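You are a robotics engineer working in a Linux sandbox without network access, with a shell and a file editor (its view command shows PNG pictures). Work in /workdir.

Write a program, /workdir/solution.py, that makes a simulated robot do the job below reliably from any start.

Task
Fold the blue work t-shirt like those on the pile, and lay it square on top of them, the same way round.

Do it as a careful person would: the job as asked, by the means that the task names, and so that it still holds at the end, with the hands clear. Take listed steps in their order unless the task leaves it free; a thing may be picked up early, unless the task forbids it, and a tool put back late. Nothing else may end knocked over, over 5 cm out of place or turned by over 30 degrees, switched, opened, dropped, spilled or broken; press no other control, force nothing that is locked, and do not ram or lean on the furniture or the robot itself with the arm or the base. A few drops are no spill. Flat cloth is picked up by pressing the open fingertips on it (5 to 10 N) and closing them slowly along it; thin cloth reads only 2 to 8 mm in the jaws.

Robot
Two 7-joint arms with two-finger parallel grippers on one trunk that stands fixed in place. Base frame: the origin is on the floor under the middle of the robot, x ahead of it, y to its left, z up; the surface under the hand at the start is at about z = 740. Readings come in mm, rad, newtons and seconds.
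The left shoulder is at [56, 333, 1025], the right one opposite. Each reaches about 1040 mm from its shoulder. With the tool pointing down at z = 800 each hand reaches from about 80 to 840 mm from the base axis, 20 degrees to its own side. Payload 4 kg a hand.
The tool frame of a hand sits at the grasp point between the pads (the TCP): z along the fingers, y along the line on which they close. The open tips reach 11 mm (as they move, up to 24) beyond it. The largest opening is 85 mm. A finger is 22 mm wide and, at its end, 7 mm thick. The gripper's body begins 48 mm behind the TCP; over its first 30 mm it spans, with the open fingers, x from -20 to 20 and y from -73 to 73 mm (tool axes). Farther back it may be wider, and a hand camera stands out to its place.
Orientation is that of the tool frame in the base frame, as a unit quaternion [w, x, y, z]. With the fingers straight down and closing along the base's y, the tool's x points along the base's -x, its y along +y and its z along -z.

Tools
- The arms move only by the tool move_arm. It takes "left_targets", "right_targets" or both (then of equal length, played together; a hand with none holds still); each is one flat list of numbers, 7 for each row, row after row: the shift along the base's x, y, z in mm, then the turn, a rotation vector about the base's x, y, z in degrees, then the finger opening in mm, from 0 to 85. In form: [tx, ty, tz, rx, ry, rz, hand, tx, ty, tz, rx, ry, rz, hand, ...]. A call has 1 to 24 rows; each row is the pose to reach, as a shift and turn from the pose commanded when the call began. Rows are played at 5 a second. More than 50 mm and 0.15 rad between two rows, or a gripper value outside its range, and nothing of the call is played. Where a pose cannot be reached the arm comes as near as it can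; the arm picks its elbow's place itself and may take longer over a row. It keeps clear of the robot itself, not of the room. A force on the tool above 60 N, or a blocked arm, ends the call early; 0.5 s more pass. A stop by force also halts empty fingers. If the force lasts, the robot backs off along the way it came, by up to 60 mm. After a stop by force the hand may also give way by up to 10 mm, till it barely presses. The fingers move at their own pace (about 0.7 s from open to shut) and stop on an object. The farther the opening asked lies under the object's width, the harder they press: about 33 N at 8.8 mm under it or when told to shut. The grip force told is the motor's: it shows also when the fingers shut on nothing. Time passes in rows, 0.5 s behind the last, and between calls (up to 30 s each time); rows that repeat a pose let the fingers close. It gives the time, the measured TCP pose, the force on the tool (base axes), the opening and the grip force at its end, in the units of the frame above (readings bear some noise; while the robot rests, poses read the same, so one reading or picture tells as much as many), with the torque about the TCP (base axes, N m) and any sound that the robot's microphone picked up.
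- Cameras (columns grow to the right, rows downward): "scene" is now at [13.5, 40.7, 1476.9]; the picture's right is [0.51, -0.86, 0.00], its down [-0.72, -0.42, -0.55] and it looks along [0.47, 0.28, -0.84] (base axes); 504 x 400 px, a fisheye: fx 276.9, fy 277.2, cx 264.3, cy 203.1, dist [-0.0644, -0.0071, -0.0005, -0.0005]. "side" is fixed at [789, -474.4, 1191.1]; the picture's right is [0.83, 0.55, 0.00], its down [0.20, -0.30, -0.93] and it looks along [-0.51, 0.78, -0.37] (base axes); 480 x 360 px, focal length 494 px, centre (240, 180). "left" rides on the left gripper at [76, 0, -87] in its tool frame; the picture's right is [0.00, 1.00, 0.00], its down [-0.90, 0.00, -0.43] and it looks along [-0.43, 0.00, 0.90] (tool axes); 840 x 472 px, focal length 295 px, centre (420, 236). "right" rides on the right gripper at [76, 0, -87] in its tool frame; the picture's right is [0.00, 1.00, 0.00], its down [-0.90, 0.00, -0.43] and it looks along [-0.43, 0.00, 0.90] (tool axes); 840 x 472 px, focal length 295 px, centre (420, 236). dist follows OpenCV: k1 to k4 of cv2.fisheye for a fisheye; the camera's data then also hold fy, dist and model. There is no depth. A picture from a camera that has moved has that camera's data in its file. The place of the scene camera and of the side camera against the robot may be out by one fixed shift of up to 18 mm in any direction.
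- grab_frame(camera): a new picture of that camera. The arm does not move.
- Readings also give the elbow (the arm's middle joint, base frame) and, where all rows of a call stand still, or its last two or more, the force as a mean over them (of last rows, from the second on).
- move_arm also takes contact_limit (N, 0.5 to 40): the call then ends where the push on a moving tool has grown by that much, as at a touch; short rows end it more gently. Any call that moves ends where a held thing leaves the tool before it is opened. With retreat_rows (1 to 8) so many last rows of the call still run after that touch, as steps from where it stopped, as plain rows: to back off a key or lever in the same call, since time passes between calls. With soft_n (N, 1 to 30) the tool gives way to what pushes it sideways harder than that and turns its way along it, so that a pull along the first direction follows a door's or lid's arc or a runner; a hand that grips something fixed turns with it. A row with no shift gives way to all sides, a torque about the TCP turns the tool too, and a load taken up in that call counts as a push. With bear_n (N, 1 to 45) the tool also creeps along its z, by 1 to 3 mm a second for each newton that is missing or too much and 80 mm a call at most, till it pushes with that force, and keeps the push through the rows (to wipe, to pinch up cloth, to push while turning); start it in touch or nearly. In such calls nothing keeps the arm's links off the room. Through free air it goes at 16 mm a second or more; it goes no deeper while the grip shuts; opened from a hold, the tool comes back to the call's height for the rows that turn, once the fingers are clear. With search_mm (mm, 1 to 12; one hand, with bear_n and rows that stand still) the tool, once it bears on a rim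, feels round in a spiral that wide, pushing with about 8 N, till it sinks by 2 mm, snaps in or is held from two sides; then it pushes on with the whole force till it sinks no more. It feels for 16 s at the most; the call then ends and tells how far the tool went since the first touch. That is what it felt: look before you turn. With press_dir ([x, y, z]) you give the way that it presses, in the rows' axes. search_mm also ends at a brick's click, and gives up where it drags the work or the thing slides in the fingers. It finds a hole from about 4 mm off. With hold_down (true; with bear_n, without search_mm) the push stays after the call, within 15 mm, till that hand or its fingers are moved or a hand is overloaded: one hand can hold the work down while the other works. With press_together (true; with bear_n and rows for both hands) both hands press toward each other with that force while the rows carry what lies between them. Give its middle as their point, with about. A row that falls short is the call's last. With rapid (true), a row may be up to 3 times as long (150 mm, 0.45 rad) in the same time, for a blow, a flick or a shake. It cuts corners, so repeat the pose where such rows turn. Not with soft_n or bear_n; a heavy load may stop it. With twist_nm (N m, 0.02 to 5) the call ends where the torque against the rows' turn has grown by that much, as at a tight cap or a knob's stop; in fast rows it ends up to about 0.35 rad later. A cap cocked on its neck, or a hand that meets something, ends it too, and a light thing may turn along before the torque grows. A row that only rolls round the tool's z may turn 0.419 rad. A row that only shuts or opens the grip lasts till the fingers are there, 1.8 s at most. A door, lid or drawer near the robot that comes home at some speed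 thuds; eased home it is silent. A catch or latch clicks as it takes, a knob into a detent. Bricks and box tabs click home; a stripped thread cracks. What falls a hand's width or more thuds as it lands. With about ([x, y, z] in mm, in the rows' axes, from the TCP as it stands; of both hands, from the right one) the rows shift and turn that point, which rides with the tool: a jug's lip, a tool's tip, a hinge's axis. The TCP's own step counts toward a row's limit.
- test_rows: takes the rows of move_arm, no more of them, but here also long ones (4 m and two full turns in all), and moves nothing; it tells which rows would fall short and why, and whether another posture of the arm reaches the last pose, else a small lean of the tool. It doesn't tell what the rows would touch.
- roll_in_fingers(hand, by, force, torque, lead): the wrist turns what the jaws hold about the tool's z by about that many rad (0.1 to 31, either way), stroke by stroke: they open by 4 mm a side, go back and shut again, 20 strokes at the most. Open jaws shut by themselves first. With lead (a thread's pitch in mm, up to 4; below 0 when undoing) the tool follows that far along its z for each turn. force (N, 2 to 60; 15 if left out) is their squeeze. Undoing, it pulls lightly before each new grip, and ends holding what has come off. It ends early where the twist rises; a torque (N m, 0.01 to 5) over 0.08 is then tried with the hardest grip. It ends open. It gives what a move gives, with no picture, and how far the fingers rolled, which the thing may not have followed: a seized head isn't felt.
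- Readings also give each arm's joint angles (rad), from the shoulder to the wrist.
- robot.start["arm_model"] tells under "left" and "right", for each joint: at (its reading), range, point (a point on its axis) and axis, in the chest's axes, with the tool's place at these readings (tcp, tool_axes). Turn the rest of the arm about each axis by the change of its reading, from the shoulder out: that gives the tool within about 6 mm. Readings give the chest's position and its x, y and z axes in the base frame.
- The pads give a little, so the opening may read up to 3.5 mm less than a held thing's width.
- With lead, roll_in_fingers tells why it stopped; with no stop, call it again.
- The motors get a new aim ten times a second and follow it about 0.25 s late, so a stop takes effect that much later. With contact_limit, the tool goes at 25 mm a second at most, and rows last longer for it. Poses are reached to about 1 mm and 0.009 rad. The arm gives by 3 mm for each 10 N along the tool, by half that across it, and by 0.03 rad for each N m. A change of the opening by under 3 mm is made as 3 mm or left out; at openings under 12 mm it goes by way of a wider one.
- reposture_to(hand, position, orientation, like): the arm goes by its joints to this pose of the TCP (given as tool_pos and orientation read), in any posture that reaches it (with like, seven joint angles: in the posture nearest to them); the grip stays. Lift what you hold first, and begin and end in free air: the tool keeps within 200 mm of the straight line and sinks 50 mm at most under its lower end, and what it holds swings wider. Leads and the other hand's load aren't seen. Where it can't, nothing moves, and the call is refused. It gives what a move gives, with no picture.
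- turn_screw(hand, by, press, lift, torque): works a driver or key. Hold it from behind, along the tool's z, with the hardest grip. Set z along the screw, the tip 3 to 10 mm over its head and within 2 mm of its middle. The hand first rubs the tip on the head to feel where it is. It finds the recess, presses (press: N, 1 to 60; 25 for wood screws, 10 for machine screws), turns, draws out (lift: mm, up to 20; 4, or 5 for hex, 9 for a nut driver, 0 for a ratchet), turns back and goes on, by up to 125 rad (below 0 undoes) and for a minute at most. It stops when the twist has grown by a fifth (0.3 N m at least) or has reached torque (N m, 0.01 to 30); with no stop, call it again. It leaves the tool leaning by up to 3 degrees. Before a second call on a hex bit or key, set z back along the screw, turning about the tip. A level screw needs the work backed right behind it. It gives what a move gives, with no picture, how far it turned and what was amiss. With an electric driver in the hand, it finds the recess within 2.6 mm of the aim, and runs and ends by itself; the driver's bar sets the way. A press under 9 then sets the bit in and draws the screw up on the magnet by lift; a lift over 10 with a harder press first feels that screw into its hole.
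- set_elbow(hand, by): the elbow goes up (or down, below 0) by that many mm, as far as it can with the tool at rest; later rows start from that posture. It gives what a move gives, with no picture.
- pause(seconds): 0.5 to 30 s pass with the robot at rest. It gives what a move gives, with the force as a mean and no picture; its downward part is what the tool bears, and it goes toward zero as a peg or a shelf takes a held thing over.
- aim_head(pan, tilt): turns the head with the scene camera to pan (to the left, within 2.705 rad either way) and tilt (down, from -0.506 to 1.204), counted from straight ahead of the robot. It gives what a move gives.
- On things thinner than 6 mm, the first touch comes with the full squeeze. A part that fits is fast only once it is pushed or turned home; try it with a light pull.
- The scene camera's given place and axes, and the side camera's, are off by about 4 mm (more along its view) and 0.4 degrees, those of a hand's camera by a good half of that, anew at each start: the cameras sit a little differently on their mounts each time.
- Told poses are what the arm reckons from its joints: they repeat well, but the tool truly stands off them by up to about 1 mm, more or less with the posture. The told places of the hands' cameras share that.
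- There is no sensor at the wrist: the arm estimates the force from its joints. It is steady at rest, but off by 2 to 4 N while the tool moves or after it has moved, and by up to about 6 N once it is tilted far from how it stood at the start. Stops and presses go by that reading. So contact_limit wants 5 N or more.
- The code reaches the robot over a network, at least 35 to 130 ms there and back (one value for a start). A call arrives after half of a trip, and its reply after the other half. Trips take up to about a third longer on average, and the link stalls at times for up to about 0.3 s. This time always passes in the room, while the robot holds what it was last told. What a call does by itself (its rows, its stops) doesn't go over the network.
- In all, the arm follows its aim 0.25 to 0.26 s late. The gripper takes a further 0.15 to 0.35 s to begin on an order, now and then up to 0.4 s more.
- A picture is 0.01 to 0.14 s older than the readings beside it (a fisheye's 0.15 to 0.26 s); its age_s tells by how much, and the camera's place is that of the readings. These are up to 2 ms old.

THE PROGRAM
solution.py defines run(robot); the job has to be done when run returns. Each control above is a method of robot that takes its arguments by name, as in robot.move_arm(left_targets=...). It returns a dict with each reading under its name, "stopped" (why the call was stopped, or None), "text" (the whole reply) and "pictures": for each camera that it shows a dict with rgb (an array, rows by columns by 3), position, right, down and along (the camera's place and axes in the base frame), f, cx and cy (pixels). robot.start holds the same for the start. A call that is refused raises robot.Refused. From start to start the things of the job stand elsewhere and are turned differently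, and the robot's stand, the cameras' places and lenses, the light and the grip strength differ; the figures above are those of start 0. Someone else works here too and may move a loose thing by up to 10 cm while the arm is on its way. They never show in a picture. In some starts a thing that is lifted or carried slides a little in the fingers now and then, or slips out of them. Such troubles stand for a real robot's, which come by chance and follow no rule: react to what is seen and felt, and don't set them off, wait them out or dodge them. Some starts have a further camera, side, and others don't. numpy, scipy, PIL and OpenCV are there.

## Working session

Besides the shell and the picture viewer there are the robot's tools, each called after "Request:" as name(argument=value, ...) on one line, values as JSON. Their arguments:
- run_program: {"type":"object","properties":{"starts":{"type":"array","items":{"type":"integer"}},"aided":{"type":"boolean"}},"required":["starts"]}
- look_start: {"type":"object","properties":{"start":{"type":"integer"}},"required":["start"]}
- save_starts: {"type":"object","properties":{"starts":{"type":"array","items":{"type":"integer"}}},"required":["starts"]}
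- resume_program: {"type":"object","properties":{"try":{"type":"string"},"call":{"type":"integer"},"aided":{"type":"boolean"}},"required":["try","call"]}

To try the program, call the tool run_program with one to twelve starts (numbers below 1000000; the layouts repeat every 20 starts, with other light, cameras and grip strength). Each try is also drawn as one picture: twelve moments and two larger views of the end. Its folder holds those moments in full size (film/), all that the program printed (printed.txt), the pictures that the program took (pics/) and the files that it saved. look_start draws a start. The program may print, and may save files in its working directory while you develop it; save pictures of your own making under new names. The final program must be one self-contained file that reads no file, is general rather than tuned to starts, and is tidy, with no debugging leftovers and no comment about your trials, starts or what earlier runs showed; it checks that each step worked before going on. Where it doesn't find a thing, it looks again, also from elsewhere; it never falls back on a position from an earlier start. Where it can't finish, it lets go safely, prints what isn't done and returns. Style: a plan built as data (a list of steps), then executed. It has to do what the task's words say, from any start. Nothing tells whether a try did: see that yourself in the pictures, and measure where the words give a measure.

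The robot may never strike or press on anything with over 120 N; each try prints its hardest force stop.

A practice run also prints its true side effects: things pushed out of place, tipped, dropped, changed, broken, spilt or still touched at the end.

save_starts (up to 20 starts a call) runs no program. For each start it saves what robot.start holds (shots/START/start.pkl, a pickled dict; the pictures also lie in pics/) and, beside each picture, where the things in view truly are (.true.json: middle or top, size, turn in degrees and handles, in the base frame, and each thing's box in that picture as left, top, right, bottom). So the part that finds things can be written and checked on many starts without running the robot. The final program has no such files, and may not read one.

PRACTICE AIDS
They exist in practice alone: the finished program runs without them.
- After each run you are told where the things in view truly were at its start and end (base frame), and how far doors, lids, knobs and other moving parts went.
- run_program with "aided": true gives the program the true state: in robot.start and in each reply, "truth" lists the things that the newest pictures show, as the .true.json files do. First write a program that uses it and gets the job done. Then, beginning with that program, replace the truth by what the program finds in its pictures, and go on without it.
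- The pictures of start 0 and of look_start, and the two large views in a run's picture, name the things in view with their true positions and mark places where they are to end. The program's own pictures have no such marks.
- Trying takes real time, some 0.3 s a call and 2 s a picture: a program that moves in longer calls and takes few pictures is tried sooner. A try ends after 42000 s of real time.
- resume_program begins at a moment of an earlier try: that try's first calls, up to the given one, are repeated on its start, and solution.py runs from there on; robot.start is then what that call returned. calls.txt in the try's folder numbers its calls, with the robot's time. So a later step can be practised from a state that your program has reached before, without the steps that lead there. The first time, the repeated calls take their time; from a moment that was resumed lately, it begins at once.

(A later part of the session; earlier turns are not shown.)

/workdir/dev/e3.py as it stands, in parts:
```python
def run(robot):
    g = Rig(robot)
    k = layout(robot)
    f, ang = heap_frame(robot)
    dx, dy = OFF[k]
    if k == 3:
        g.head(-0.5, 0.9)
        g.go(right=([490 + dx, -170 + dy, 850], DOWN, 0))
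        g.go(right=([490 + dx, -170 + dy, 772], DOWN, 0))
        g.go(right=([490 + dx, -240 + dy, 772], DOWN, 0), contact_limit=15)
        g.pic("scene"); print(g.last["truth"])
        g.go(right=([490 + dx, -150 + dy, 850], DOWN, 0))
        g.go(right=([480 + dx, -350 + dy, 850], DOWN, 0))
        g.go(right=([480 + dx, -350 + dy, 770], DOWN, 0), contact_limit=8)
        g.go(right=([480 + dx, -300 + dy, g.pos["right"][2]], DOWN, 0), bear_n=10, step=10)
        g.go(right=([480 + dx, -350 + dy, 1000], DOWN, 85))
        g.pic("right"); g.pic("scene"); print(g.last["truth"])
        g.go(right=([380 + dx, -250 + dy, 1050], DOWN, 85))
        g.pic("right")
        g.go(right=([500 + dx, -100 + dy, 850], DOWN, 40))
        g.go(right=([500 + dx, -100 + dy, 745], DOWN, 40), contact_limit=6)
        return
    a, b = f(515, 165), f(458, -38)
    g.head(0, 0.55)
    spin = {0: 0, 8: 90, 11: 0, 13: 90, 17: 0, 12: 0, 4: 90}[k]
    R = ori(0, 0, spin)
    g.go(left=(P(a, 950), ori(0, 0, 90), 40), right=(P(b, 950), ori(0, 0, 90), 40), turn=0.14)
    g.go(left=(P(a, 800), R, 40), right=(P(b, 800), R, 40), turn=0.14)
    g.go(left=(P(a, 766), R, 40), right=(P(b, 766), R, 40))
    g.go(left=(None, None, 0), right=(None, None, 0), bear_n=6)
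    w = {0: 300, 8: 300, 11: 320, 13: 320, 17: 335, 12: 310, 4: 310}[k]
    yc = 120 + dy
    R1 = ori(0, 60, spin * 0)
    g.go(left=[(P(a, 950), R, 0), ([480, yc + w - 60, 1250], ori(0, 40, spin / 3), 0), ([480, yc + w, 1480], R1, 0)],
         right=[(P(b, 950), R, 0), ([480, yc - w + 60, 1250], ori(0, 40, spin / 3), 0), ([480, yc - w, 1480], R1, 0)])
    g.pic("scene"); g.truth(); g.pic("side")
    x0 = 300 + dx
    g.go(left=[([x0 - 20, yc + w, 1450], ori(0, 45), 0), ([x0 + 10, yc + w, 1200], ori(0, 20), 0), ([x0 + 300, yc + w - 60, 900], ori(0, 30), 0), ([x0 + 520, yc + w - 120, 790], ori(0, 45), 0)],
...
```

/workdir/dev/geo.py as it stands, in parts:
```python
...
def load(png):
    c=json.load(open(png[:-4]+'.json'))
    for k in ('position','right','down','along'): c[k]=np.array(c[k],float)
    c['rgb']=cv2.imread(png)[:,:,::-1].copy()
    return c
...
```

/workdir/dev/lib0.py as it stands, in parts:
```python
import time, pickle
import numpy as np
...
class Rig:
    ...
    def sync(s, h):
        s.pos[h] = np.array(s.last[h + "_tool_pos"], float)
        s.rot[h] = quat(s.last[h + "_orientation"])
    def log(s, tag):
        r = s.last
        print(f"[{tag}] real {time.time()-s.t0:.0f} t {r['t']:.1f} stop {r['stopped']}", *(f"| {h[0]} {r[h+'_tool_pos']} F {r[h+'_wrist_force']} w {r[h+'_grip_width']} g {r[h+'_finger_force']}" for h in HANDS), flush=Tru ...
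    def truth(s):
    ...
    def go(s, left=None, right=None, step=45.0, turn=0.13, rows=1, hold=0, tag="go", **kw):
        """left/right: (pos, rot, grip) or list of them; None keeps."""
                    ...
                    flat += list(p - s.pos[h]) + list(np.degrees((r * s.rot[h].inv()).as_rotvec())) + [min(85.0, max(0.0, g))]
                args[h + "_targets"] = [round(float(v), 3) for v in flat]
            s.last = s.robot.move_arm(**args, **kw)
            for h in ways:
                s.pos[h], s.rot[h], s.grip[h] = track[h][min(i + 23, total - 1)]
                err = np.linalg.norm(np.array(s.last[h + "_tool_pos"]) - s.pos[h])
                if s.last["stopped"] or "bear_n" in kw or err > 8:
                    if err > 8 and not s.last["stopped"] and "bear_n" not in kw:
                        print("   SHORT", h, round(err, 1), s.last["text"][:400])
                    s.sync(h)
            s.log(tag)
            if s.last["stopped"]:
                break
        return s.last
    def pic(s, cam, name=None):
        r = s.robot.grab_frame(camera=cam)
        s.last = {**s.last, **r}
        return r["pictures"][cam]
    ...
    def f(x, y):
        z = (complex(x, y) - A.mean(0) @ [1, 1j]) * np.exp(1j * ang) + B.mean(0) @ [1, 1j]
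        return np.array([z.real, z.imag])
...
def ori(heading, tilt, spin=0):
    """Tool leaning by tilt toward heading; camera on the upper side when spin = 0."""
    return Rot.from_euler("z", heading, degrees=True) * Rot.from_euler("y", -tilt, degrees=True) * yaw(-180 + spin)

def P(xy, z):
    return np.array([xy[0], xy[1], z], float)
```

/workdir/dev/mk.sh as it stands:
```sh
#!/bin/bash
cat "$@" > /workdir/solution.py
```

Request:
run_program(starts=[0,8,11,13,17,12,4,3], aided=true)

```text
start 0: the program crashed; ended at 8 s after 7 calls; force stops 0; side effects: none; picture: runs/004_start0/film.png
truly, at the start (base frame, mm): blue work t-shirt middle [571.0, 43.0, 777.0], its own corners (two of the hem, then the upper outer ends) [[466.0, 22.0, 742.0], [571.0, 77.0, 742.0], [502.0, 172.0, 741.0], [513.0, -3.0, 741.0]], the middle of its top edge [696.0, 124.0, 742.0], 14% lying open; folded blue t-shirt middle [481.0, -352.0, 769.0], turned -89.0 degrees; folded blue t-shirt middle [498.0, -347.0, 749.0], turned -91.0 degrees; red towel middle [482.0, 597.0, 767.0], its own corners [[453.0, 618.0, 745.0], [409.0, 495.0, 745.0], [559.0, 553.0, 768.0], [577.0, 715.0, 741.0]], 25% lying open; brush pot middle [636.0, 495.0, 765.0], turned -90.0 degrees; steel tray middle [447.0, 587.0, 752.0], turned -90.0 degrees
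truly, at the end (base frame, mm): blue work t-shirt middle [571.0, 43.0, 777.0], its own corners (two of the hem, then the upper outer ends) [[466.0, 22.0, 742.0], [571.0, 77.0, 742.0], [502.0, 172.0, 741.0], [513.0, -3.0, 741.0]], the middle of its top edge [696.0, 124.0, 742.0], 14% lying open; folded blue t-shirt middle [481.0, -352.0, 769.0], turned -89.0 degrees; folded blue t-shirt middle [498.0, -347.0, 749.0], turned -91.0 degrees; brush pot middle [636.0, 495.0, 765.0], turned -90.0 degrees; pot brush middle [734.0, 505.0, 802.0], turned -90.0 degrees; brush block middle [734.0, 505.0, 753.0], turned -90.0 degrees
d out of reach, approached as far as the arm can: row 1 (row 1: joint 6, 7 at its 
[go] real 4 t 6.0 stop None | l [499.1, 194.0, 975.0] F [0.3, 1.3, -1.7] w 40.5 g 0.0 | r [454.8, -52.9, 946.5] F [0.8, 0.1, 0.4] w 40.0 g 0.1
[go] real 5 t 7.4 stop None | l [498.8, 193.7, 974.1] F [-0.4, 1.1, -1.1] w 0.0 g 24.1 | r [454.9, -52.7, 946.5] F [-0.7, -0.2, 0.8] w 0.0 g 25.6
   SHORT left 361.1 t: 8.1
left_tool_pos: [497.3, 193.3, 973.9]
left_orientation: [0.003, 0.603, 0.798, 0.002]
left_wrist_force: [0.4, 0.7, -1.5]
left_moment: [-0.19, 0.11, 0.0]
left_grip_width: 0.0
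left_finger_force: 23.9
left_joint angles: [-0.304, 1.319, -2.053, 1.552, 1.307, 2.04, 3.065]
left_elbow: [442.8, 465.9, 1135.0]
left hand out of reach, approached as far as the arm can: row 1 (row 1: joint 6, 7 at its en
   SHORT right 351.7 t: 8.1
left_tool_pos: [497.3, 193.3, 973.9]
left_orientation: [0.003, 0.603, 0.798, 0.002]
left_wrist_force: [0.4, 0.7, -1.5]
left_moment: [-0.19, 0.11, 0.0]
left_grip_width: 0.0
left_finger_force: 23.9
left_joint angles: [-0.304, 1.319, -2.053, 1.552, 1.307, 2.04, 3.065]
left_elbow: [442.8, 465.9, 1135.0]
left hand out of reach, approached as far as the arm can: row 1 (row 1: joint 6, 7 at its en
[go] real 5 t 8.1 stop None | l [497.3, 193.3, 973.9] F [0.4, 0.7, -1.5] w 0.0 g 23.9 | r [455.5, -51.5, 946.4] F [0.4, 0.2, 0.7] w 0.0 g 25.6
Traceback (most recent call last):
  File "solution.py", line 152, in run
    g.go(left=[(P(a, 950), R, 0), ([480, yc + w - 60, 1250], ori(0, 40, spin / 3), 0), ([480, yc + w, 1480], R1, 0)],
    ~~~~^^^^^^^^^^^^^^^^^^^^^^^^^^^^^^^^^^^^^^^^^^^^^^^^^^^^^^^^^^^^^^^^^^^^^^^^^^^^^^^^^^^^^^^^^^^^^^^^^^^^^^^^^^^^^
  File "solution.py", line 72, in go
    s.last = s.robot.move_arm(**args, **kw)
             ~~~~~~~~~~~~~~~~^^^^^^^^^^^^^^
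Refused: row 1 steps farther than a row can; nothing moved

start 8: the program crashed; ended at 10 s after 10 calls; force stops 0; side effects: none; picture: runs/004_start8/film.png
truly, at the start (base frame, mm): blue work t-shirt middle [603.0, 128.0, 777.0], its own corners (two of the hem, then the upper outer ends) [[511.0, 75.0, 742.0], [593.0, 160.0, 742.0], [498.0, 229.0, 741.0], [563.0, 66.0, 741.0]], the middle of its top edge [697.0, 243.0, 742.0], 14% lying open; folded blue t-shirt middle [481.0, -352.0, 769.0], turned -89.0 degrees; folded blue t-shirt middle [498.0, -347.0, 749.0], turned -91.0 degrees; brush pot middle [636.0, 495.0, 765.0], turned -90.0 degrees; pot brush middle [734.0, 505.0, 802.0], turned -90.0 degrees
truly, at the end (base frame, mm): blue work t-shirt middle [603.0, 128.0, 777.0], its own corners (two of the hem, then the upper outer ends) [[511.0, 75.0, 742.0], [593.0, 160.0, 742.0], [498.0, 229.0, 741.0], [563.0, 66.0, 741.0]], the middle of its top edge [697.0, 243.0, 742.0], 14% lying open; brush pot middle [636.0, 495.0, 765.0], turned -90.0 degrees; folded blue t-shirt middle [481.0, -352.0, 769.0], turned -89.0 degrees; folded blue t-shirt middle [498.0, -347.0, 749.0], turned -91.0 degrees; red towel middle [482.0, 597.0, 767.0], its own corners [[453.0, 618.0, 745.0], [409.0, 495.0, 745.0], [559.0, 553.0, 768.0], [577.0, 715.0, 741.0]], 25% lying open; brush block middle [734.0, 505.0, 753.0], turned -90.0 degrees; steel tray middle [447.0, 587.0, 752.0], turned -90.0 degrees; pot strainer middle [620.0, 591.0, 760.0], turned -90.0 degrees
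0, 741.0]], 'lies_open': 0.14, 'neck': [697.0, 243.0, 742.0]}
   SHORT left 285.5 t: 9.7
left_tool_pos: [498.4, 231.3, 957.6]
left_orientation: [0.005, 0.588, 0.809, 0.007]
left_wrist_force: [-0.3, 0.3, -0.9]
left_moment: [0.14, -0.15, 0.04]
left_grip_width: 0.0
left_finger_force: 27.8
left_joint angles: [-0.389, 1.363, -2.072, 1.62, 1.33, 2.051, 3.061]
left_elbow: [434.0, 499.0, 1116.8]
left hand out of reach, approached as far as the arm can: row 1 (row 1: joint 6, 7 at its e
   SHORT right 303.4 t: 9.7
left_tool_pos: [498.4, 231.3, 957.6]
left_orientation: [0.005, 0.588, 0.809, 0.007]
left_wrist_force: [-0.3, 0.3, -0.9]
left_moment: [0.14, -0.15, 0.04]
left_grip_width: 0.0
left_finger_force: 27.8
left_joint angles: [-0.389, 1.363, -2.072, 1.62, 1.33, 2.051, 3.061]
left_elbow: [434.0, 499.0, 1116.8]
left hand out of reach, approached as far as the arm can: row 1 (row 1: joint 6, 7 at its e
[go] real 7 t 9.7 stop None | l [498.4, 231.3, 957.6] F [-0.3, 0.3, -0.9] w 0.0 g 27.8 | r [501.8, -2.9, 944.0] F [-0.3, -1.3, 0.8] w 0.0 g 25.7
Traceback (most recent call last):
  File "solution.py", line 156, in run
    g.go(left=[([x0 - 20, yc + w, 1450], ori(0, 45), 0), ([x0 + 10, yc + w, 1200], ori(0, 20), 0), ([x0 + 300, yc + w - 60, 900], ori(0, 30), 0), ([x0 + 520, yc + w - 120, 790], ori(0, 45), 0)],
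    ~~~~^^^^^^^^^^^^^^^^^^^^^^^^^^^^^^^^^^^^^^^^^^^^^^^^^^^^^^^^^^^^^^^^^^^^^^^^^^^^^^^^^^^^^^^^^^^^^^^^^^^^^^^^^^^^^^^^^^^^^^^^^^^^^^^^^^^^^^^^^^^^^^^^^^^^^^^^^^^^^^^^^^^^^^^^^^^^^^^^^^^^^^^^^^
  File "solution.py", line 72, in go
    s.last = s.robot.move_arm(**args, **kw)
             ~~~~~~~~~~~~~~~~^^^^^^^^^^^^^^
Refused: row 1 steps farther than a row can; nothing moved

start 11: the program crashed; ended at 8 s after 7 calls; force stops 0; side effects: none; picture: runs/004_start11/film.png
truly, at the start (base frame, mm): blue work t-shirt middle [570.0, 46.0, 777.0], its own corners (two of the hem, then the upper outer ends) [[464.0, 48.0, 742.0], [578.0, 79.0, 742.0], [531.0, 187.0, 741.0], [503.0, 13.0, 741.0]], the middle of its top edge [709.0, 98.0, 742.0], 14% lying open; folded blue t-shirt middle [481.0, -352.0, 769.0], turned -89.0 degrees; folded blue t-shirt middle [498.0, -347.0, 749.0], turned -91.0 degrees; brush pot middle [636.0, 495.0, 765.0], turned -90.0 degrees; pot brush middle [734.0, 505.0, 802.0], turned -90.0 degrees; red towel middle [482.0, 597.0, 767.0], its own corners [[453.0, 618.0, 745.0], [409.0, 495.0, 745.0], [559.0, 553.0, 768.0], [577.0, 715.0, 741.0]], 25% lying open; steel tray middle [447.0, 587.0, 752.0], turned -90.0 degrees; pot strainer middle [620.0, 591.0, 760.0], turned -90.0 degrees; brush block middle [734.0, 505.0, 753.0], turned -90.0 degrees
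truly, at the end (base frame, mm): blue work t-shirt middle [570.0, 46.0, 777.0], its own corners (two of the hem, then the upper outer ends) [[464.0, 48.0, 742.0], [578.0, 79.0, 742.0], [531.0, 187.0, 741.0], [503.0, 13.0, 741.0]], the middle of its top edge [709.0, 98.0, 742.0], 14% lying open; folded blue t-shirt middle [481.0, -352.0, 769.0], turned -89.0 degrees; folded blue t-shirt middle [498.0, -347.0, 749.0], turned -91.0 degrees; brush pot middle [636.0, 495.0, 765.0], turned -90.0 degrees; pot brush middle [734.0, 505.0, 802.0], turned -90.0 degrees; brush block middle [734.0, 505.0, 753.0], turned -90.0 degrees; red towel middle [482.0, 597.0, 767.0], its own corners [[453.0, 618.0, 745.0], [409.0, 495.0, 745.0], [559.0, 553.0, 768.0], [577.0, 715.0, 741.0]], 25% lying open
t of reach, approached as far as the arm can: row 1 (row 1: joint 6, 7 at its en
[go] real 4 t 6.2 stop None | l [523.1, 196.8, 966.1] F [-0.2, 0.3, -0.7] w 40.3 g 0.0 | r [454.5, -28.4, 940.0] F [0.7, 0.7, -0.3] w 40.0 g 0.1
[go] real 5 t 7.6 stop None | l [522.5, 197.1, 963.9] F [0.7, -1.9, -1.9] w 0.0 g 25.4 | r [454.4, -28.5, 937.3] F [0.3, 0.8, 0.1] w 0.0 g 29.3
   SHORT left 342.1 t: 8.3
left_tool_pos: [522.4, 197.1, 964.0]
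left_orientation: [0.002, 0.571, 0.821, 0.003]
left_wrist_force: [1.8, -1.9, -1.7]
left_moment: [0.38, 0.23, 0.09]
left_grip_width: 0.0
left_finger_force: 25.3
left_joint angles: [-0.298, 1.342, -2.033, 1.487, 1.365, 2.04, 3.067]
left_elbow: [446.0, 463.9, 1126.0]
left hand out of reach, approached as far as the arm can: row 1 (row 1: joint 6, 7 at its e
   SHORT right 332.7 t: 8.3
left_tool_pos: [522.4, 197.1, 964.0]
left_orientation: [0.002, 0.571, 0.821, 0.003]
left_wrist_force: [1.8, -1.9, -1.7]
left_moment: [0.38, 0.23, 0.09]
left_grip_width: 0.0
left_finger_force: 25.3
left_joint angles: [-0.298, 1.342, -2.033, 1.487, 1.365, 2.04, 3.067]
left_elbow: [446.0, 463.9, 1126.0]
left hand out of reach, approached as far as the arm can: row 1 (row 1: joint 6, 7 at its e
[go] real 6 t 8.3 stop None | l [522.4, 197.1, 964.0] F [1.8, -1.9, -1.7] w 0.0 g 25.3 | r [454.1, -26.9, 938.2] F [0.8, 0.1, -0.7] w 0.0 g 29.5
Traceback (most recent call last):
  File "solution.py", line 152, in run
    g.go(left=[(P(a, 950), R, 0), ([480, yc + w - 60, 1250], ori(0, 40, spin / 3), 0), ([480, yc + w, 1480], R1, 0)],
    ~~~~^^^^^^^^^^^^^^^^^^^^^^^^^^^^^^^^^^^^^^^^^^^^^^^^^^^^^^^^^^^^^^^^^^^^^^^^^^^^^^^^^^^^^^^^^^^^^^^^^^^^^^^^^^^^^
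  File "solution.py", line 72, in go
    s.last = s.robot.move_arm(**args, **kw)
             ~~~~~~~~~~~~~~~~^^^^^^^^^^^^^^
Refused: row 1 steps farther than a row can; nothing moved

start 13: the program crashed; ended at 10 s after 10 calls; force stops 0; side effects: none; picture: runs/004_start13/film.png
truly, at the start (base frame, mm): blue work t-shirt middle [595.0, 124.0, 777.0], its own corners (two of the hem, then the upper outer ends) [[521.0, 47.0, 742.0], [576.0, 152.0, 742.0], [465.0, 190.0, 741.0], [574.0, 53.0, 741.0]], the middle of its top edge [651.0, 261.0, 742.0], 14% lying open; brush pot middle [636.0, 495.0, 765.0], turned -90.0 degrees; folded blue t-shirt middle [481.0, -352.0, 769.0], turned -89.0 degrees; folded blue t-shirt middle [498.0, -347.0, 749.0], turned -91.0 degrees; pot brush middle [734.0, 505.0, 802.0], turned -90.0 degrees; red towel middle [482.0, 597.0, 767.0], its own corners [[453.0, 618.0, 745.0], [409.0, 495.0, 745.0], [559.0, 553.0, 768.0], [577.0, 715.0, 741.0]], 25% lying open
truly, at the end (base frame, mm): blue work t-shirt middle [595.0, 124.0, 777.0], its own corners (two of the hem, then the upper outer ends) [[521.0, 47.0, 742.0], [576.0, 152.0, 742.0], [465.0, 190.0, 741.0], [574.0, 53.0, 741.0]], the middle of its top edge [651.0, 261.0, 742.0], 14% lying open; brush pot middle [636.0, 495.0, 765.0], turned -90.0 degrees; folded blue t-shirt middle [481.0, -352.0, 769.0], turned -89.0 degrees; folded blue t-shirt middle [498.0, -347.0, 749.0], turned -91.0 degrees; pot brush middle [734.0, 505.0, 802.0], turned -90.0 degrees; steel tray middle [447.0, 587.0, 752.0], turned -90.0 degrees; red towel middle [482.0, 597.0, 767.0], its own corners [[453.0, 618.0, 745.0], [409.0, 495.0, 745.0], [559.0,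 553.0, 768.0], [577.0, 715.0, 741.0]], 25% lying open; brush block middle [734.0, 505.0, 753.0], turned -90.0 degrees
, 741.0]], 'lies_open': 0.14, 'neck': [651.0, 261.0, 742.0]}
   SHORT left 301.6 t: 10.1
left_tool_pos: [470.0, 198.7, 920.8]
left_orientation: [0.004, 0.656, 0.755, 0.01]
left_wrist_force: [1.0, -0.3, -1.5]
left_moment: [0.0, 0.14, 0.07]
left_grip_width: 0.0
left_finger_force: 29.9
left_joint angles: [-0.311, 1.452, -2.082, 1.745, 1.363, 2.056, 3.061]
left_elbow: [452.0, 472.0, 1080.1]
left hand out of reach, approached as far as the arm can: row 1 (row 1: joint 6, 7 at its e
   SHORT right 284.4 t: 10.1
left_tool_pos: [470.0, 198.7, 920.8]
left_orientation: [0.004, 0.656, 0.755, 0.01]
left_wrist_force: [1.0, -0.3, -1.5]
left_moment: [0.0, 0.14, 0.07]
left_grip_width: 0.0
left_finger_force: 29.9
left_joint angles: [-0.311, 1.452, -2.082, 1.745, 1.363, 2.056, 3.061]
left_elbow: [452.0, 472.0, 1080.1]
left hand out of reach, approached as far as the arm can: row 1 (row 1: joint 6, 7 at its e
[go] real 7 t 10.1 stop None | l [470.0, 198.7, 920.8] F [1.0, -0.3, -1.5] w 0.0 g 29.9 | r [528.1, -22.8, 950.0] F [0.5, 0.8, -0.5] w 0.0 g 29.8
Traceback (most recent call last):
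  File "solution.py", line 156, in run
    g.go(left=[([x0 - 20, yc + w, 1450], ori(0, 45), 0), ([x0 + 10, yc + w, 1200], ori(0, 20), 0), ([x0 + 300, yc + w - 60, 900], ori(0, 30), 0), ([x0 + 520, yc + w - 120, 790], ori(0, 45), 0)],
    ~~~~^^^^^^^^^^^^^^^^^^^^^^^^^^^^^^^^^^^^^^^^^^^^^^^^^^^^^^^^^^^^^^^^^^^^^^^^^^^^^^^^^^^^^^^^^^^^^^^^^^^^^^^^^^^^^^^^^^^^^^^^^^^^^^^^^^^^^^^^^^^^^^^^^^^^^^^^^^^^^^^^^^^^^^^^^^^^^^^^^^^^^^^^^^
  File "solution.py", line 72, in go
    s.last = s.robot.move_arm(**args, **kw)
             ~~~~~~~~~~~~~~~~^^^^^^^^^^^^^^
Refused: row 1 steps farther than a row can; nothing moved

start 17: the program crashed; ended at 9 s after 7 calls; force stops 0; side effects: none; picture: runs/004_start17/film.png
truly, at the start (base frame, mm): blue work t-shirt middle [537.0, 92.0, 777.0], its own corners (two of the hem, then the upper outer ends) [[431.0, 79.0, 742.0], [541.0, 125.0, 742.0], [480.0, 226.0, 741.0], [475.0, 50.0, 741.0]], the middle of its top edge [668.0, 161.0, 742.0], 14% lying open; folded blue t-shirt middle [481.0, -352.0, 769.0], turned -89.0 degrees; folded blue t-shirt middle [498.0, -347.0, 749.0], turned -91.0 degrees; brush pot middle [636.0, 495.0, 765.0], turned -90.0 degrees; pot brush middle [734.0, 505.0, 802.0], turned -90.0 degrees; red towel middle [482.0, 597.0, 767.0], its own corners [[453.0, 618.0, 745.0], [409.0, 495.0, 745.0], [559.0, 553.0, 768.0], [577.0, 715.0, 741.0]], 25% lying open; steel tray middle [447.0, 587.0, 752.0], turned -90.0 degrees
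truly, at the end (base frame, mm): blue work t-shirt middle [537.0, 92.0, 777.0], its own corners (two of the hem, then the upper outer ends) [[431.0, 79.0, 742.0], [541.0, 125.0, 742.0], [480.0, 226.0, 741.0], [475.0, 50.0, 741.0]], the middle of its top edge [668.0, 161.0, 742.0], 14% lying open; brush pot middle [636.0, 495.0, 765.0], turned -90.0 degrees; folded blue t-shirt middle [481.0, -352.0, 769.0], turned -89.0 degrees; folded blue t-shirt middle [498.0, -347.0, 749.0], turned -91.0 degrees; pot brush middle [734.0, 505.0, 802.0], turned -90.0 degrees; red towel middle [482.0, 597.0, 767.0], its own corners [[453.0, 618.0, 745.0], [409.0, 495.0, 745.0], [559.0, 553.0, 768.0], [577.0, 715.0, 741.0]], 25% lying open; steel tray middle [447.0, 587.0, 752.0], turned -90.0 degrees; brush block middle [734.0, 505.0, 753.0], turned -90.0 degrees; pot strainer middle [620.0, 591.0, 760.0], turned -90.0 degrees
 hand out of reach, approached as far as the arm can: row 1 (row 1: joint 6, 7 at its en
[go] real 4 t 6.5 stop None | l [486.2, 223.8, 965.7] F [-0.1, 2.0, 0.4] w 40.0 g 0.0 | r [418.6, 8.1, 935.9] F [0.6, 0.4, -0.3] w 40.4 g 0.1
[go] real 5 t 7.9 stop None | l [486.2, 224.0, 964.6] F [0.1, 1.8, 1.0] w 0.0 g 25.4 | r [418.6, 8.1, 933.7] F [-0.6, 0.0, -1.2] w 0.0 g 23.2
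   SHORT left 371.0 t: 8.7
left_tool_pos: [485.2, 223.9, 964.6]
left_orientation: [0.002, 0.607, 0.795, 0.002]
left_wrist_force: [0.4, 2.3, 1.2]
left_moment: [-0.18, 0.16, 0.2]
left_grip_width: 0.0
left_finger_force: 25.5
left_joint angles: [-0.382, 1.344, -2.077, 1.635, 1.286, 2.044, 3.067]
left_elbow: [434.0, 496.0, 1125.0]
left hand out of reach, approached as far as the arm can: row 1 (row 1: joint 6, 7 at its en
   SHORT right 398.7 t: 8.7
left_tool_pos: [485.2, 223.9, 964.6]
left_orientation: [0.002, 0.607, 0.795, 0.002]
left_wrist_force: [0.4, 2.3, 1.2]
left_moment: [-0.18, 0.16, 0.2]
left_grip_width: 0.0
left_finger_force: 25.5
left_joint angles: [-0.382, 1.344, -2.077, 1.635, 1.286, 2.044, 3.067]
left_elbow: [434.0, 496.0, 1125.0]
left hand out of reach, approached as far as the arm can: row 1 (row 1: joint 6, 7 at its en
[go] real 6 t 8.7 stop None | l [485.2, 223.9, 964.6] F [0.4, 2.3, 1.2] w 0.0 g 25.5 | r [418.8, 8.5, 934.6] F [-0.5, 0.8, -1.9] w 0.0 g 22.6
Traceback (most recent call last):
  File "solution.py", line 152, in run
    g.go(left=[(P(a, 950), R, 0), ([480, yc + w - 60, 1250], ori(0, 40, spin / 3), 0), ([480, yc + w, 1480], R1, 0)],
    ~~~~^^^^^^^^^^^^^^^^^^^^^^^^^^^^^^^^^^^^^^^^^^^^^^^^^^^^^^^^^^^^^^^^^^^^^^^^^^^^^^^^^^^^^^^^^^^^^^^^^^^^^^^^^^^^^
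  File "solution.py", line 72, in go
    s.last = s.robot.move_arm(**args, **kw)
             ~~~~~~~~~~~~~~~~^^^^^^^^^^^^^^
Refused: row 1 steps farther than a row can; nothing moved

start 12: the program crashed; ended at 8 s after 7 calls; force stops 0; side effects: none; picture: runs/004_start12/film.png
truly, at the start (base frame, mm): blue work t-shirt middle [497.0, 15.0, 777.0], its own corners (two of the hem, then the upper outer ends) [[391.0, 18.0, 742.0], [505.0, 48.0, 742.0], [459.0, 156.0, 741.0], [430.0, -17.0, 741.0]], the middle of its top edge [637.0, 66.0, 742.0], 14% lying open; red towel middle [482.0, 497.0, 767.0], its own corners [[453.0, 518.0, 745.0], [409.0, 395.0, 745.0], [559.0, 453.0, 768.0], [577.0, 615.0, 741.0]], 25% lying open; brush pot middle [636.0, 395.0, 765.0], turned -90.0 degrees; steel tray middle [447.0, 487.0, 752.0], turned -90.0 degrees
truly, at the end (base frame, mm): blue work t-shirt middle [497.0, 15.0, 777.0], its own corners (two of the hem, then the upper outer ends) [[391.0, 18.0, 742.0], [505.0, 48.0, 742.0], [459.0, 156.0, 741.0], [430.0, -17.0, 741.0]], the middle of its top edge [637.0, 66.0, 742.0], 14% lying open; brush pot middle [636.0, 395.0, 765.0], turned -90.0 degrees; red towel middle [482.0, 497.0, 767.0], its own corners [[453.0, 518.0, 745.0], [409.0, 395.0, 745.0], [559.0, 453.0, 768.0], [577.0, 615.0, 741.0]], 25% lying open; steel tray middle [447.0, 487.0, 752.0], turned -90.0 degrees; pot brush middle [734.0, 405.0, 802.0], turned -90.0 degrees; brush block middle [734.0, 405.0, 753.0], turned -90.0 degrees; pot strainer middle [620.0, 491.0, 760.0], turned -90.0 degrees
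ut of reach, approached as far as the arm can: row 1 (row 1: joint 6, 7 at it
[go] real 4 t 5.9 stop None | l [463.6, 149.0, 956.4] F [-0.8, -0.4, 0.3] w 40.0 g 0.0 | r [368.9, -39.0, 925.6] F [2.6, -1.1, 0.5] w 40.4 g 0.1
[go] real 5 t 7.2 stop None | l [463.4, 148.8, 954.6] F [-1.5, -0.9, -0.8] w 0.0 g 19.2 | r [368.8, -39.0, 924.1] F [2.3, -1.0, 1.1] w 0.0 g 16.8
   SHORT left 398.5 t: 8.0
left_tool_pos: [463.4, 148.9, 954.4]
left_orientation: [0.004, 0.674, 0.739, 0.003]
left_wrist_force: [-1.2, -0.7, -0.7]
left_moment: [-0.03, -0.15, -0.06]
left_grip_width: 0.0
left_finger_force: 19.2
left_joint angles: [-0.201, 1.367, -2.072, 1.642, 1.312, 2.042, 3.065]
left_elbow: [459.9, 426.1, 1115.9]
left hand out of reach, approached as far as the arm can: row 1 (row 1: joint 6, 7 at 
   SHORT right 466.2 t: 8.0
left_tool_pos: [463.4, 148.9, 954.4]
left_orientation: [0.004, 0.674, 0.739, 0.003]
left_wrist_force: [-1.2, -0.7, -0.7]
left_moment: [-0.03, -0.15, -0.06]
left_grip_width: 0.0
left_finger_force: 19.2
left_joint angles: [-0.201, 1.367, -2.072, 1.642, 1.312, 2.042, 3.065]
left_elbow: [459.9, 426.1, 1115.9]
left hand out of reach, approached as far as the arm can: row 1 (row 1: joint 6, 7 at 
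[go] real 6 t 8.0 stop None | l [463.4, 148.9, 954.4] F [-1.2, -0.7, -0.7] w 0.0 g 19.2 | r [368.8, -38.6, 926.3] F [2.1, -0.4, 0.1] w 0.0 g 16.9
Traceback (most recent call last):
  File "solution.py", line 152, in run
    g.go(left=[(P(a, 950), R, 0), ([480, yc + w - 60, 1250], ori(0, 40, spin / 3), 0), ([480, yc + w, 1480], R1, 0)],
    ~~~~^^^^^^^^^^^^^^^^^^^^^^^^^^^^^^^^^^^^^^^^^^^^^^^^^^^^^^^^^^^^^^^^^^^^^^^^^^^^^^^^^^^^^^^^^^^^^^^^^^^^^^^^^^^^^
  File "solution.py", line 72, in go
    s.last = s.robot.move_arm(**args, **kw)
             ~~~~~~~~~~~~~~~~^^^^^^^^^^^^^^
Refused: row 1 steps farther than a row can; nothing moved

start 4: the program crashed; ended at 16 s after 10 calls; force stops 0; side effects: work tee is still touched; picture: runs/004_start4/film.png
truly, at the start (base frame, mm): blue work t-shirt middle [431.0, -20.0, 777.0], its own corners (two of the hem, then the upper outer ends) [[344.0, -82.0, 742.0], [418.0, 11.0, 742.0], [317.0, 70.0, 741.0], [397.0, -86.0, 741.0]], the middle of its top edge [513.0, 103.0, 742.0], 14% lying open; brush pot middle [536.0, 395.0, 765.0], turned -90.0 degrees; pot brush middle [634.0, 405.0, 802.0], turned -90.0 degrees; folded blue t-shirt middle [381.0, -452.0, 769.0], turned -89.0 degrees; folded blue t-shirt middle [398.0, -447.0, 749.0], turned -91.0 degrees; red towel middle [382.0, 497.0, 767.0], its own corners [[353.0, 518.0, 745.0], [309.0, 395.0, 745.0], [459.0, 453.0, 768.0], [477.0, 615.0, 741.0]], 25% lying open; brush block middle [634.0, 405.0, 753.0], turned -90.0 degrees; pot strainer middle [520.0, 491.0, 760.0], turned -90.0 degrees
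truly, at the end (base frame, mm): blue work t-shirt middle [370.0, -38.0, 861.0], its own corners (two of the hem, then the upper outer ends) [[265.0, -133.0, 742.0], [362.0, -31.0, 741.0], [370.0, 130.0, 1001.0], [337.0, -118.0, 957.0]], the middle of its top edge [402.0, 13.0, 742.0], 13% lying open; folded blue t-shirt middle [381.0, -452.0, 769.0], turned -89.0 degrees; folded blue t-shirt middle [398.0, -447.0, 749.0], turned -91.0 degrees; brush pot middle [536.0, 395.0, 765.0], turned -90.0 degrees; pot brush middle [634.0, 405.0, 802.0], turned -90.0 degrees
.0]], 'lies_open': 0.13, 'neck': [410.0, 48.0, 742.0]}
   SHORT left 173.3 t: 15.5
left_tool_pos: [365.2, 121.8, 1026.3]
left_orientation: [0.022, 0.79, 0.605, 0.091]
left_wrist_force: [-0.1, -0.9, 1.1]
left_moment: [0.05, 0.07, -0.08]
left_grip_width: 4.0
left_finger_force: 10.4
left_joint angles: [-0.059, 1.103, -2.1, 1.796, 1.103, 2.049, 3.06]
left_elbow: [431.9, 366.9, 1218.9]
left hand out of reach, approached as far as the arm can: row 1 (row 1: joint 6, 7 at its e
   SHORT right 156.9 t: 15.5
left_tool_pos: [365.2, 121.8, 1026.3]
left_orientation: [0.022, 0.79, 0.605, 0.091]
left_wrist_force: [-0.1, -0.9, 1.1]
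left_moment: [0.05, 0.07, -0.08]
left_grip_width: 4.0
left_finger_force: 10.4
left_joint angles: [-0.059, 1.103, -2.1, 1.796, 1.103, 2.049, 3.06]
left_elbow: [431.9, 366.9, 1218.9]
left hand out of reach, approached as far as the arm can: row 1 (row 1: joint 6, 7 at its e
[go] real 156 t 15.5 stop None | l [365.2, 121.8, 1026.3] F [-0.1, -0.9, 1.1] w 4.0 g 10.4 | r [377.1, -178.0, 1071.6] F [-1.6, 0.9, -0.8] w 2.9 g 34.0
Traceback (most recent call last):
  File "solution.py", line 156, in run
    g.go(left=[([x0 - 20, yc + w, 1450], ori(0, 45), 0), ([x0 + 10, yc + w, 1200], ori(0, 20), 0), ([x0 + 300, yc + w - 60, 900], ori(0, 30), 0), ([x0 + 520, yc + w - 120, 790], ori(0, 45), 0)],
    ~~~~^^^^^^^^^^^^^^^^^^^^^^^^^^^^^^^^^^^^^^^^^^^^^^^^^^^^^^^^^^^^^^^^^^^^^^^^^^^^^^^^^^^^^^^^^^^^^^^^^^^^^^^^^^^^^^^^^^^^^^^^^^^^^^^^^^^^^^^^^^^^^^^^^^^^^^^^^^^^^^^^^^^^^^^^^^^^^^^^^^^^^^^^^^
  File "solution.py", line 72, in go
    s.last = s.robot.move_arm(**args, **kw)
             ~~~~~~~~~~~~~~~~^^^^^^^^^^^^^^
Refused: row 1 steps farther than a row can; nothing moved

start 3: the program ran to its end; ended at 26 s after 16 calls; force stops 0; side effects: none; picture: runs/004_start3/film.png
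truly, at the start (base frame, mm): blue work t-shirt middle [559.0, -32.0, 777.0], its own corners (two of the hem, then the upper outer ends) [[462.0, -76.0, 742.0], [552.0, 1.0, 742.0], [463.0, 78.0, 741.0], [512.0, -91.0, 741.0]], the middle of its top edge [663.0, 74.0, 742.0], 14% lying open; brush pot middle [636.0, 395.0, 765.0], turned -90.0 degrees; pot brush middle [734.0, 405.0, 802.0], turned -90.0 degrees; red towel middle [483.0, 497.0, 767.0], its own corners [[453.0, 518.0, 745.0], [409.0, 395.0, 745.0], [559.0, 453.0, 768.0], [577.0, 614.0, 741.0]], 25% lying open; folded blue t-shirt middle [481.0, -452.0, 769.0], turned -89.0 degrees; steel tray middle [447.0, 487.0, 752.0], turned -90.0 degrees; pot strainer middle [620.0, 491.0, 760.0], turned -90.0 degrees; folded blue t-shirt middle [498.0, -447.0, 749.0], turned -91.0 degrees; brush block middle [734.0, 405.0, 753.0], turned -90.0 degrees; dust lid middle [708.0, 487.0, 750.0], turned -90.0 degrees
truly, at the end (base frame, mm): blue work t-shirt middle [559.0, -32.0, 777.0], its own corners (two of the hem, then the upper outer ends) [[462.0, -76.0, 742.0], [552.0, 1.0, 742.0], [463.0, 78.0, 741.0], [512.0, -91.0, 741.0]], the middle of its top edge [663.0, 74.0, 742.0], 14% lying open; folded blue t-shirt middle [499.0, -442.0, 749.0], turned -91.0 degrees; folded blue t-shirt middle [482.0, -448.0, 769.0], turned -88.0 degrees; brush pot middle [636.0, 395.0, 765.0], turned -90.0 degrees; red towel middle [483.0, 497.0, 767.0], its own corners [[453.0, 518.0, 745.0], [409.0, 395.0, 745.0], [559.0, 453.0, 768.0], [577.0, 614.0, 741.0]], 25% lying open; steel tray middle [447.0, 487.0, 752.0], turned -90.0 degrees; pot strainer middle [620.0, 491.0, 760.0], turned -90.0 degrees; brush block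 middle [734.0, 405.0, 753.0], turned -90.0 degrees; dust lid middle [708.0, 487.0, 750.0], turned -90.0 degrees
, 74.0, 742.0]}, {'name': 'folded blue t-shirt', 'centre': [482.0, -448.0, 769.0], 'size': [286.0, 372.0, 20.0], 'yaw': -88.0, 'tilt': 0, 'foot_top_z': [760.0, 779.0]}, {'name': 'folded blue t-shirt', 'centre': [499.0, -442.0, 749.0], 'size': [286.0, 372.0, 20.0], 'yaw': -91.0, 'tilt': 0, 'foot_top_z': [736.0, 762.0]}, {'name': 'planet gear', 'centre': [452.0, -656.0, 762.0], 'size': [34.0, 34.0, 23.0], 'yaw': -90.0, 'tilt': 0, 'foot_top_z': [751.0, 774.0]}, {'name': 'ring gear', 'centre': [587.0, -686.0, 775.0], 'size': [110.0, 110.0, 49.0], 'yaw': -90.0, 'tilt': 0, 'foot_top_z': [751.0, 800.0]}, {'name': 'brush pot', 'centre': [636.0, 395.0, 765.0], 'size': [71.0, 71.0, 50.0], 'yaw': -90.0, 'tilt': 0, 'foot_top_z': [740.0, 790.0]}, {'name': 'planet gear', 'centre': [452.0, -723.0, 762.0], 'size': [34.0, 34.0, 23.0], 'yaw': -79.0, 'tilt': 0, 'foot_top_z': [751.0, 774.0]}, {'name': 'red towel', 'centre': [483.0, 497.0, 767.0], 'corners': [[415.0, 558.0, 770.0], [409.0, 395.0, 745.0], [587.0, 418.0, 760.0], [577.0, 614.0, 741.0]], 'top_z': 815.0, 'own_corners': [[453.0, 518.0, 745.0], [409.0, 395.0, 745.0], [559.0, 453.0, 768.0], [577.0, 614.0, 741.0]], 'lies_open': 0.25}, {'name': 'steel tray', 'centre': [447.0, 487.0, 752.0], 'size': [260.0, 225.0, 25.0], 'yaw': -90.0, 'tilt': 0, 'foot_top_z': [740.0, 765.0]}, {'name': 'pot strainer', 'centre': [620.0, 491.0, 760.0], 'size': [48.0, 48.0, 40.0], 'yaw': -90.0, 'tilt': 0, 'foot_top_z': [740.0, 780.0]}, {'name': 'brush block', 'centre': [734.0, 405.0, 753.0], 'size': [54.0, 54.0, 27.0], 'yaw': -90.0, 'tilt': 0, 'foot_top_z': [740.0, 767.0]}, {'name': 'planet gear', 'centre': [452.0, -790.0, 762.0], 'size': [34.0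, 34.0, 23.0], 'yaw': -68.0, 'tilt': 0, 'foot_top_z': [751.0, 774.0]}, {'name': 'dust lid', 'centre': [708.0, 487.0, 750.0], 'size': [35.0, 35.0, 20.0], 'yaw': -90.0, 'tilt': 0, 'foot_top_z': [740.0, 760.0]}]
[go] real 24 t 19.1 stop None | l [500.5, 211.4, 1015.9] F [1.2, -1.6, 0.6] w 85.3 g 0.0 | r [377.4, -349.8, 1045.3] F [2.1, 0.7, -1.2] w 85.3 g 0.2
[go] real 26 t 21.2 stop None | l [500.5, 211.4, 1016.0] F [0.6, -0.8, 1.1] w 85.3 g 0.1 | r [498.3, -199.7, 845.9] F [-0.9, -1.2, 0.9] w 40.3 g 0.1
[go] real 31 t 25.5 stop stopped in row 3 (right hand): the force on the tool changed by as much as was asked; the commanded pose now lies on the row's line, as far along as the tool got | l [500.5, 211.4, 1016.0] F [0.6, -0.7, 0.8] w 85.3 g 0.0 | r [498.1, -199.3, 762.5] F [-0.1, -0.8, 1.8] w 40.3 g 0.0
```

```bash
cd /workdir; ls runs
```

```text
002_start0
003_start0
003_start12
003_start17
003_start3
004_start0
004_start11
004_start12
004_start13
004_start17
004_start3
004_start4
004_start8
```

```bash
cd /workdir; cut -c1-330 runs/004_start3/printed.txt | sed 's/| l \[[^|]*|/|/; s/the force on the tool changed.*got//' ; grep -h "out of reach" runs/004_start0/printed.txt | head -2; python3 -c "
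import pickle
for i in range(20):
    s=pickle.load(open(f'shots/{i}/start.pkl','rb'));print(i,s['left_joint angles'],s['right_joint angles'])"
```

```text
[go] real 2 t 2.9 stop None | r [489.7, -270.3, 850.1] F [0.3, 1.0, 0.7] w 0.0 g 23.9
[go] real 2 t 3.9 stop None | r [490.0, -269.3, 771.6] F [0.6, -0.4, -0.8] w 0.0 g 23.9
[go] real 8 t 7.5 stop stopped in row 2 (right hand):  | r [488.6, -331.2, 774.5] F [-2.3, 6.5, 3.4] w 0.0 g 23.5
[{'name': 'blue work t-shirt', 'centre': [559.0, -32.0, 777.0], 'corners': [[457.0, -150.0, 751.0], [646.0, -75.0, 798.0], [660.0, 85.0, 742.0], [478.0, 100.0, 741.0]], 'top_z': 848.0, 'own_corners': [[462.0, -76.0, 742.0], [552.0, 1.0, 742.0], [463.0, 78.0, 741.0], [512.0, -91.0, 741.0]], 'lies_open': 0.14, 'neck': [663.0, 74.0
[go] real 11 t 8.7 stop None | r [491.8, -249.7, 848.4] F [-1.9, -1.9, -0.8] w 0.0 g 23.4
[go] real 12 t 11.0 stop None | r [482.2, -449.3, 847.7] F [1.8, 0.0, 0.2] w 0.0 g 23.3
[go] real 16 t 13.8 stop stopped in row 2 (right hand):  | r [481.8, -448.8, 801.8] F [-0.6, -0.8, 1.7] w 0.0 g 23.6
[go] real 19 t 15.3 stop None | r [481.8, -401.7, 799.5] F [0.3, -4.7, 6.3] w 0.0 g 33.0
[go] real 22 t 17.6 stop None | r [478.2, -449.9, 995.7] F [0.8, 1.3, -0.3] w 85.3 g 0.1
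[{'name': 'blue work t-shirt', 'centre': [559.0, -32.0, 777.0], 'corners': [[457.0, -150.0, 751.0], [646.0, -75.0, 798.0], [660.0, 85.0, 742.0], [478.0, 100.0, 741.0]], 'top_z': 848.0, 'own_corners': [[462.0, -76.0, 742.0], [552.0, 1.0, 742.0], [463.0, 78.0, 741.0], [512.0, -91.0, 741.0]], 'lies_open': 0.14, 'neck': [663.0, 74.0
[go] real 24 t 19.1 stop None | r [377.4, -349.8, 1045.3] F [2.1, 0.7, -1.2] w 85.3 g 0.2
[go] real 26 t 21.2 stop None | r [498.3, -199.7, 845.9] F [-0.9, -1.2, 0.9] w 40.3 g 0.1
[go] real 31 t 25.5 stop stopped in row 3 (right hand):  | r [498.1, -199.3, 762.5] F [-0.1, -0.8, 1.8] w 40.3 g 0.0
left hand out of reach, approached as far as the arm can: row 10 (row 10: joint 6, 7 at i
left hand out of reach, approached as far as the arm can: row 10 (row 10: joint 6, 7 at i
0 [-0.913, 0.552, -1.555, 1.501, 0.553, 1.62, 2.532] [-0.044, 0.351, -0.738, 1.403, 0.234, 1.477, 2.457]
1 [0.843, 0.661, 0.058, 0.862, -0.037, 1.616, 2.344] [0.492, 0.253, 1.136, 1.464, -0.23, 1.567, -2.506]
2 [-0.072, 0.489, -0.653, 1.316, 0.291, 1.433, 2.578] [-0.497, 0.524, -1.141, 1.436, 0.475, 1.478, 2.505]
3 [-0.429, 0.695, -1.279, 1.459, 0.663, 1.473, 2.297] [-0.113, 0.513, -0.738, 1.321, 0.339, 1.433, 2.538]
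4 [-0.475, 0.342, -1.148, 1.536, 0.312, 1.464, 2.457] [-0.157, 0.319, -0.785, 1.529, 0.229, 1.386, 2.498]
5 [0.051, 0.332, -0.609, 1.381, 0.188, 1.487, 2.492] [-0.302, 0.251, -0.871, 1.433, 0.19, 1.543, 2.583]
6 [0.791, 0.642, 0.012, 0.721, -0.009, 1.78, 2.36] [-0.26, 0.429, 0.553, 1.316, -0.222, 1.457, -2.344]
7 [0.859, 0.641, 0.154, 0.817, -0.093, 1.689, 2.395] [0.183, 0.159, 0.733, 1.566, -0.108, 1.459, -2.585]
8 [-0.606, 0.623, -1.407, 1.422, 0.613, 1.597, 2.395] [0.36, 0.41, -0.332, 1.342, 0.133, 1.408, 2.457]
9 [-0.145, 0.391, -0.525, 1.517, 0.202, 1.288, 2.735] [-0.648, 0.579, -1.342, 1.494, 0.564, 1.511, 2.452]
10 [0.564, 0.421, -0.407, 1.368, 0.164, 1.386, 2.175] [0.644, 0.424, 1.269, 1.388, -0.405, 1.616, -2.564]
11 [-0.164, 0.307, -0.417, 1.576, 0.129, 1.285, 2.871] [0.009, 0.557, -0.66, 1.271, 0.333, 1.422, 2.499]
12 [-0.187, 0.222, -0.681, 1.55, 0.141, 1.419, 2.639] [0.045, 0.295, -0.564, 1.381, 0.155, 1.51, 2.545]
13 [-0.588, 0.646, -1.393, 1.464, 0.635, 1.548, 2.363] [0.255, 0.337, -0.382, 1.278, 0.126, 1.552, 2.522]
14 [-0.099, 0.545, -0.733, 1.375, 0.361, 1.36, 2.503] [-0.044, 0.33, -0.691, 1.464, 0.209, 1.421, 2.492]
15 [0.663, 0.768, 0.061, 0.656, -0.042, 1.719, 2.517] [-0.246, 0.461, 0.513, 1.398, -0.227, 1.34, -2.375]
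16 [0.03, 0.372, -0.67, 1.438, 0.229, 1.412, 2.44] [-0.18, 0.305, -0.82, 1.428, 0.222, 1.504, 2.51]
17 [-0.634, 0.592, -1.346, 1.492, 0.576, 1.513, 2.435] [-0.024, 0.314, -0.635, 1.504, 0.187, 1.382, 2.519]
18 [0.726, 0.663, -0.201, 0.77, 0.124, 1.716, 2.274] [0.311, 0.208, 0.869, 1.625, -0.161, 1.384, -2.562]
19 [0.846, 0.628, 0.15, 0.822, -0.089, 1.696, 2.405] [0.0, 0.478, 0.773, 1.309, -0.328, 1.482, -2.396]
```

```bash
cd /workdir/dev; python3 - <<'EOF'
s=open('lib0.py').read()
s=s.replace('import time, pickle','import time, pickle, builtins\n_LOG = open("log.txt", "w")\ndef print(*a, **k):\n    builtins.print(*a, file=_LOG, flush=True)')
s=s.replace('''print("   SHORT", h, round(err, 1), s.last["text"][:400])''','''print("   SHORT", h, round(err, 1), s.last[h + "_joint angles"], [l for l in s.last["text"].split("\\n") if "reach" in l or "row" in l]); short = True''')
s=s.replace('''            s.last = s.robot.move_arm(**args, **kw)
''','''            s.last = s.robot.move_arm(**args, **kw)
            short = False
''')
s=s.replace('''            if s.last["stopped"]:
                break''','''            if short:
                raise RuntimeError("short")
            if s.last["stopped"]:
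                break''')
s=s.replace("stop {r['stopped']}","{(r['stopped'] or '')[:75]}")
s=s.replace('''    def pic(s''','''    def post(s, h, p, r, like=None):
        x, y, z, w = r.as_quat()
        s.last = s.robot.reposture_to(hand=h, position=[float(v) for v in p], orientation=[w, x, y, z], like=like or [0, 0.4, 0, 1.4, 0, 1.3, 0])
        s.sync(h); s.log("post"); print("    ", s.last[h + "_joint angles"])
    def pic(s''')
open('lib0.py','w').write(s)
s=open('e3.py').read()
i=s.index('    if k == 3:');j=s.index('    a, b = f(')
s=s[:i]+s[j:]
s=s.replace('''    g.go(left=(P(a, 950), ori(0, 0, 90), 40), right=(P(b, 950), ori(0, 0, 90), 40), turn=0.14)
''','''    g.post("left", g.pos["left"], ori(0, 0)); g.post("right", g.pos["right"], ori(0, 0))
''')
s=s.replace('''    R = ori(0, 0, spin)
''','''    R, RL = ori(0, 0, spin), ori(0, 0, -spin)
''')
s=s.replace('''left=(P(a, 800), R, 40), right=(P(b, 800), R, 40), turn=0.14)''','''left=[(P(a, 920), RL, 40), (P(a, 766), RL, 40)], right=[(P(b, 920), R, 40), (P(b, 766), R, 40)], turn=0.14)''')
s=s.replace('''    g.go(left=(P(a, 766), R, 40), right=(P(b, 766), R, 40))
''','')
s=s.replace("left=[(P(a, 950), R, 0), ([480, yc + w - 60, 1250], ori(0, 40, spin / 3), 0)","left=[(P(a, 950), RL, 0), ([480, yc + w - 60, 1250], ori(0, 40, -spin / 3), 0)")
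s=s.replace("x0 - 20, yc","x0 + 40, yc").replace("x0 + 10, yc","x0 + 40, yc").replace("x0 + 520","x0 + 600").replace("ori(0, 45), 0)],\n","ori(0, 45), 0)],\n")
open('e3.py','w').write(s)
EOF
cat e3.py | tail -22; ./mk.sh lib0.py e3.py
```

```text
    f, ang = heap_frame(robot)
    dx, dy = OFF[k]
    a, b = f(515, 165), f(458, -38)
    g.head(0, 0.55)
    spin = {0: 0, 8: 90, 11: 0, 13: 90, 17: 0, 12: 0, 4: 90}[k]
    R, RL = ori(0, 0, spin), ori(0, 0, -spin)
    g.post("left", g.pos["left"], ori(0, 0)); g.post("right", g.pos["right"], ori(0, 0))
    g.go(left=[(P(a, 920), RL, 40), (P(a, 766), RL, 40)], right=[(P(b, 920), R, 40), (P(b, 766), R, 40)], turn=0.14)
    g.go(left=(None, None, 0), right=(None, None, 0), bear_n=6)
    w = {0: 300, 8: 300, 11: 320, 13: 320, 17: 335, 12: 310, 4: 310}[k]
    yc = 120 + dy
    R1 = ori(0, 60, spin * 0)
    g.go(left=[(P(a, 950), RL, 0), ([480, yc + w - 60, 1250], ori(0, 40, -spin / 3), 0), ([480, yc + w, 1480], R1, 0)],
         right=[(P(b, 950), R, 0), ([480, yc - w + 60, 1250], ori(0, 40, spin / 3), 0), ([480, yc - w, 1480], R1, 0)])
    g.pic("scene"); g.truth(); g.pic("side")
    x0 = 300 + dx
    g.go(left=[([x0 + 40, yc + w, 1450], ori(0, 45), 0), ([x0 + 40, yc + w, 1200], ori(0, 20), 0), ([x0 + 300, yc + w - 60, 900], ori(0, 30), 0), ([x0 + 600, yc + w - 120, 790], ori(0, 45), 0)],
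         right=[([x0 + 40, yc - w, 1450], ori(0, 45), 0), ([x0 + 40, yc - w, 1200], ori(0, 20), 0), ([x0 + 300, yc - w - 60, 900], ori(0, 30), 0), ([x0 + 600, yc - w - 120, 790], ori(0, 45), 0)])
    g.go(left=(None, None, 40), right=(None, None, 40))
    g.go(left=([x0 + 300, 500, 1100], ori(0, 20), 40), right=([x0 + 300, -450, 1100], ori(0, 20), 40))
    g.head(0.1, 0.95)
    g.pic("scene"); g.truth(); g.pic("side"); g.pic("left"); g.pic("right")
```

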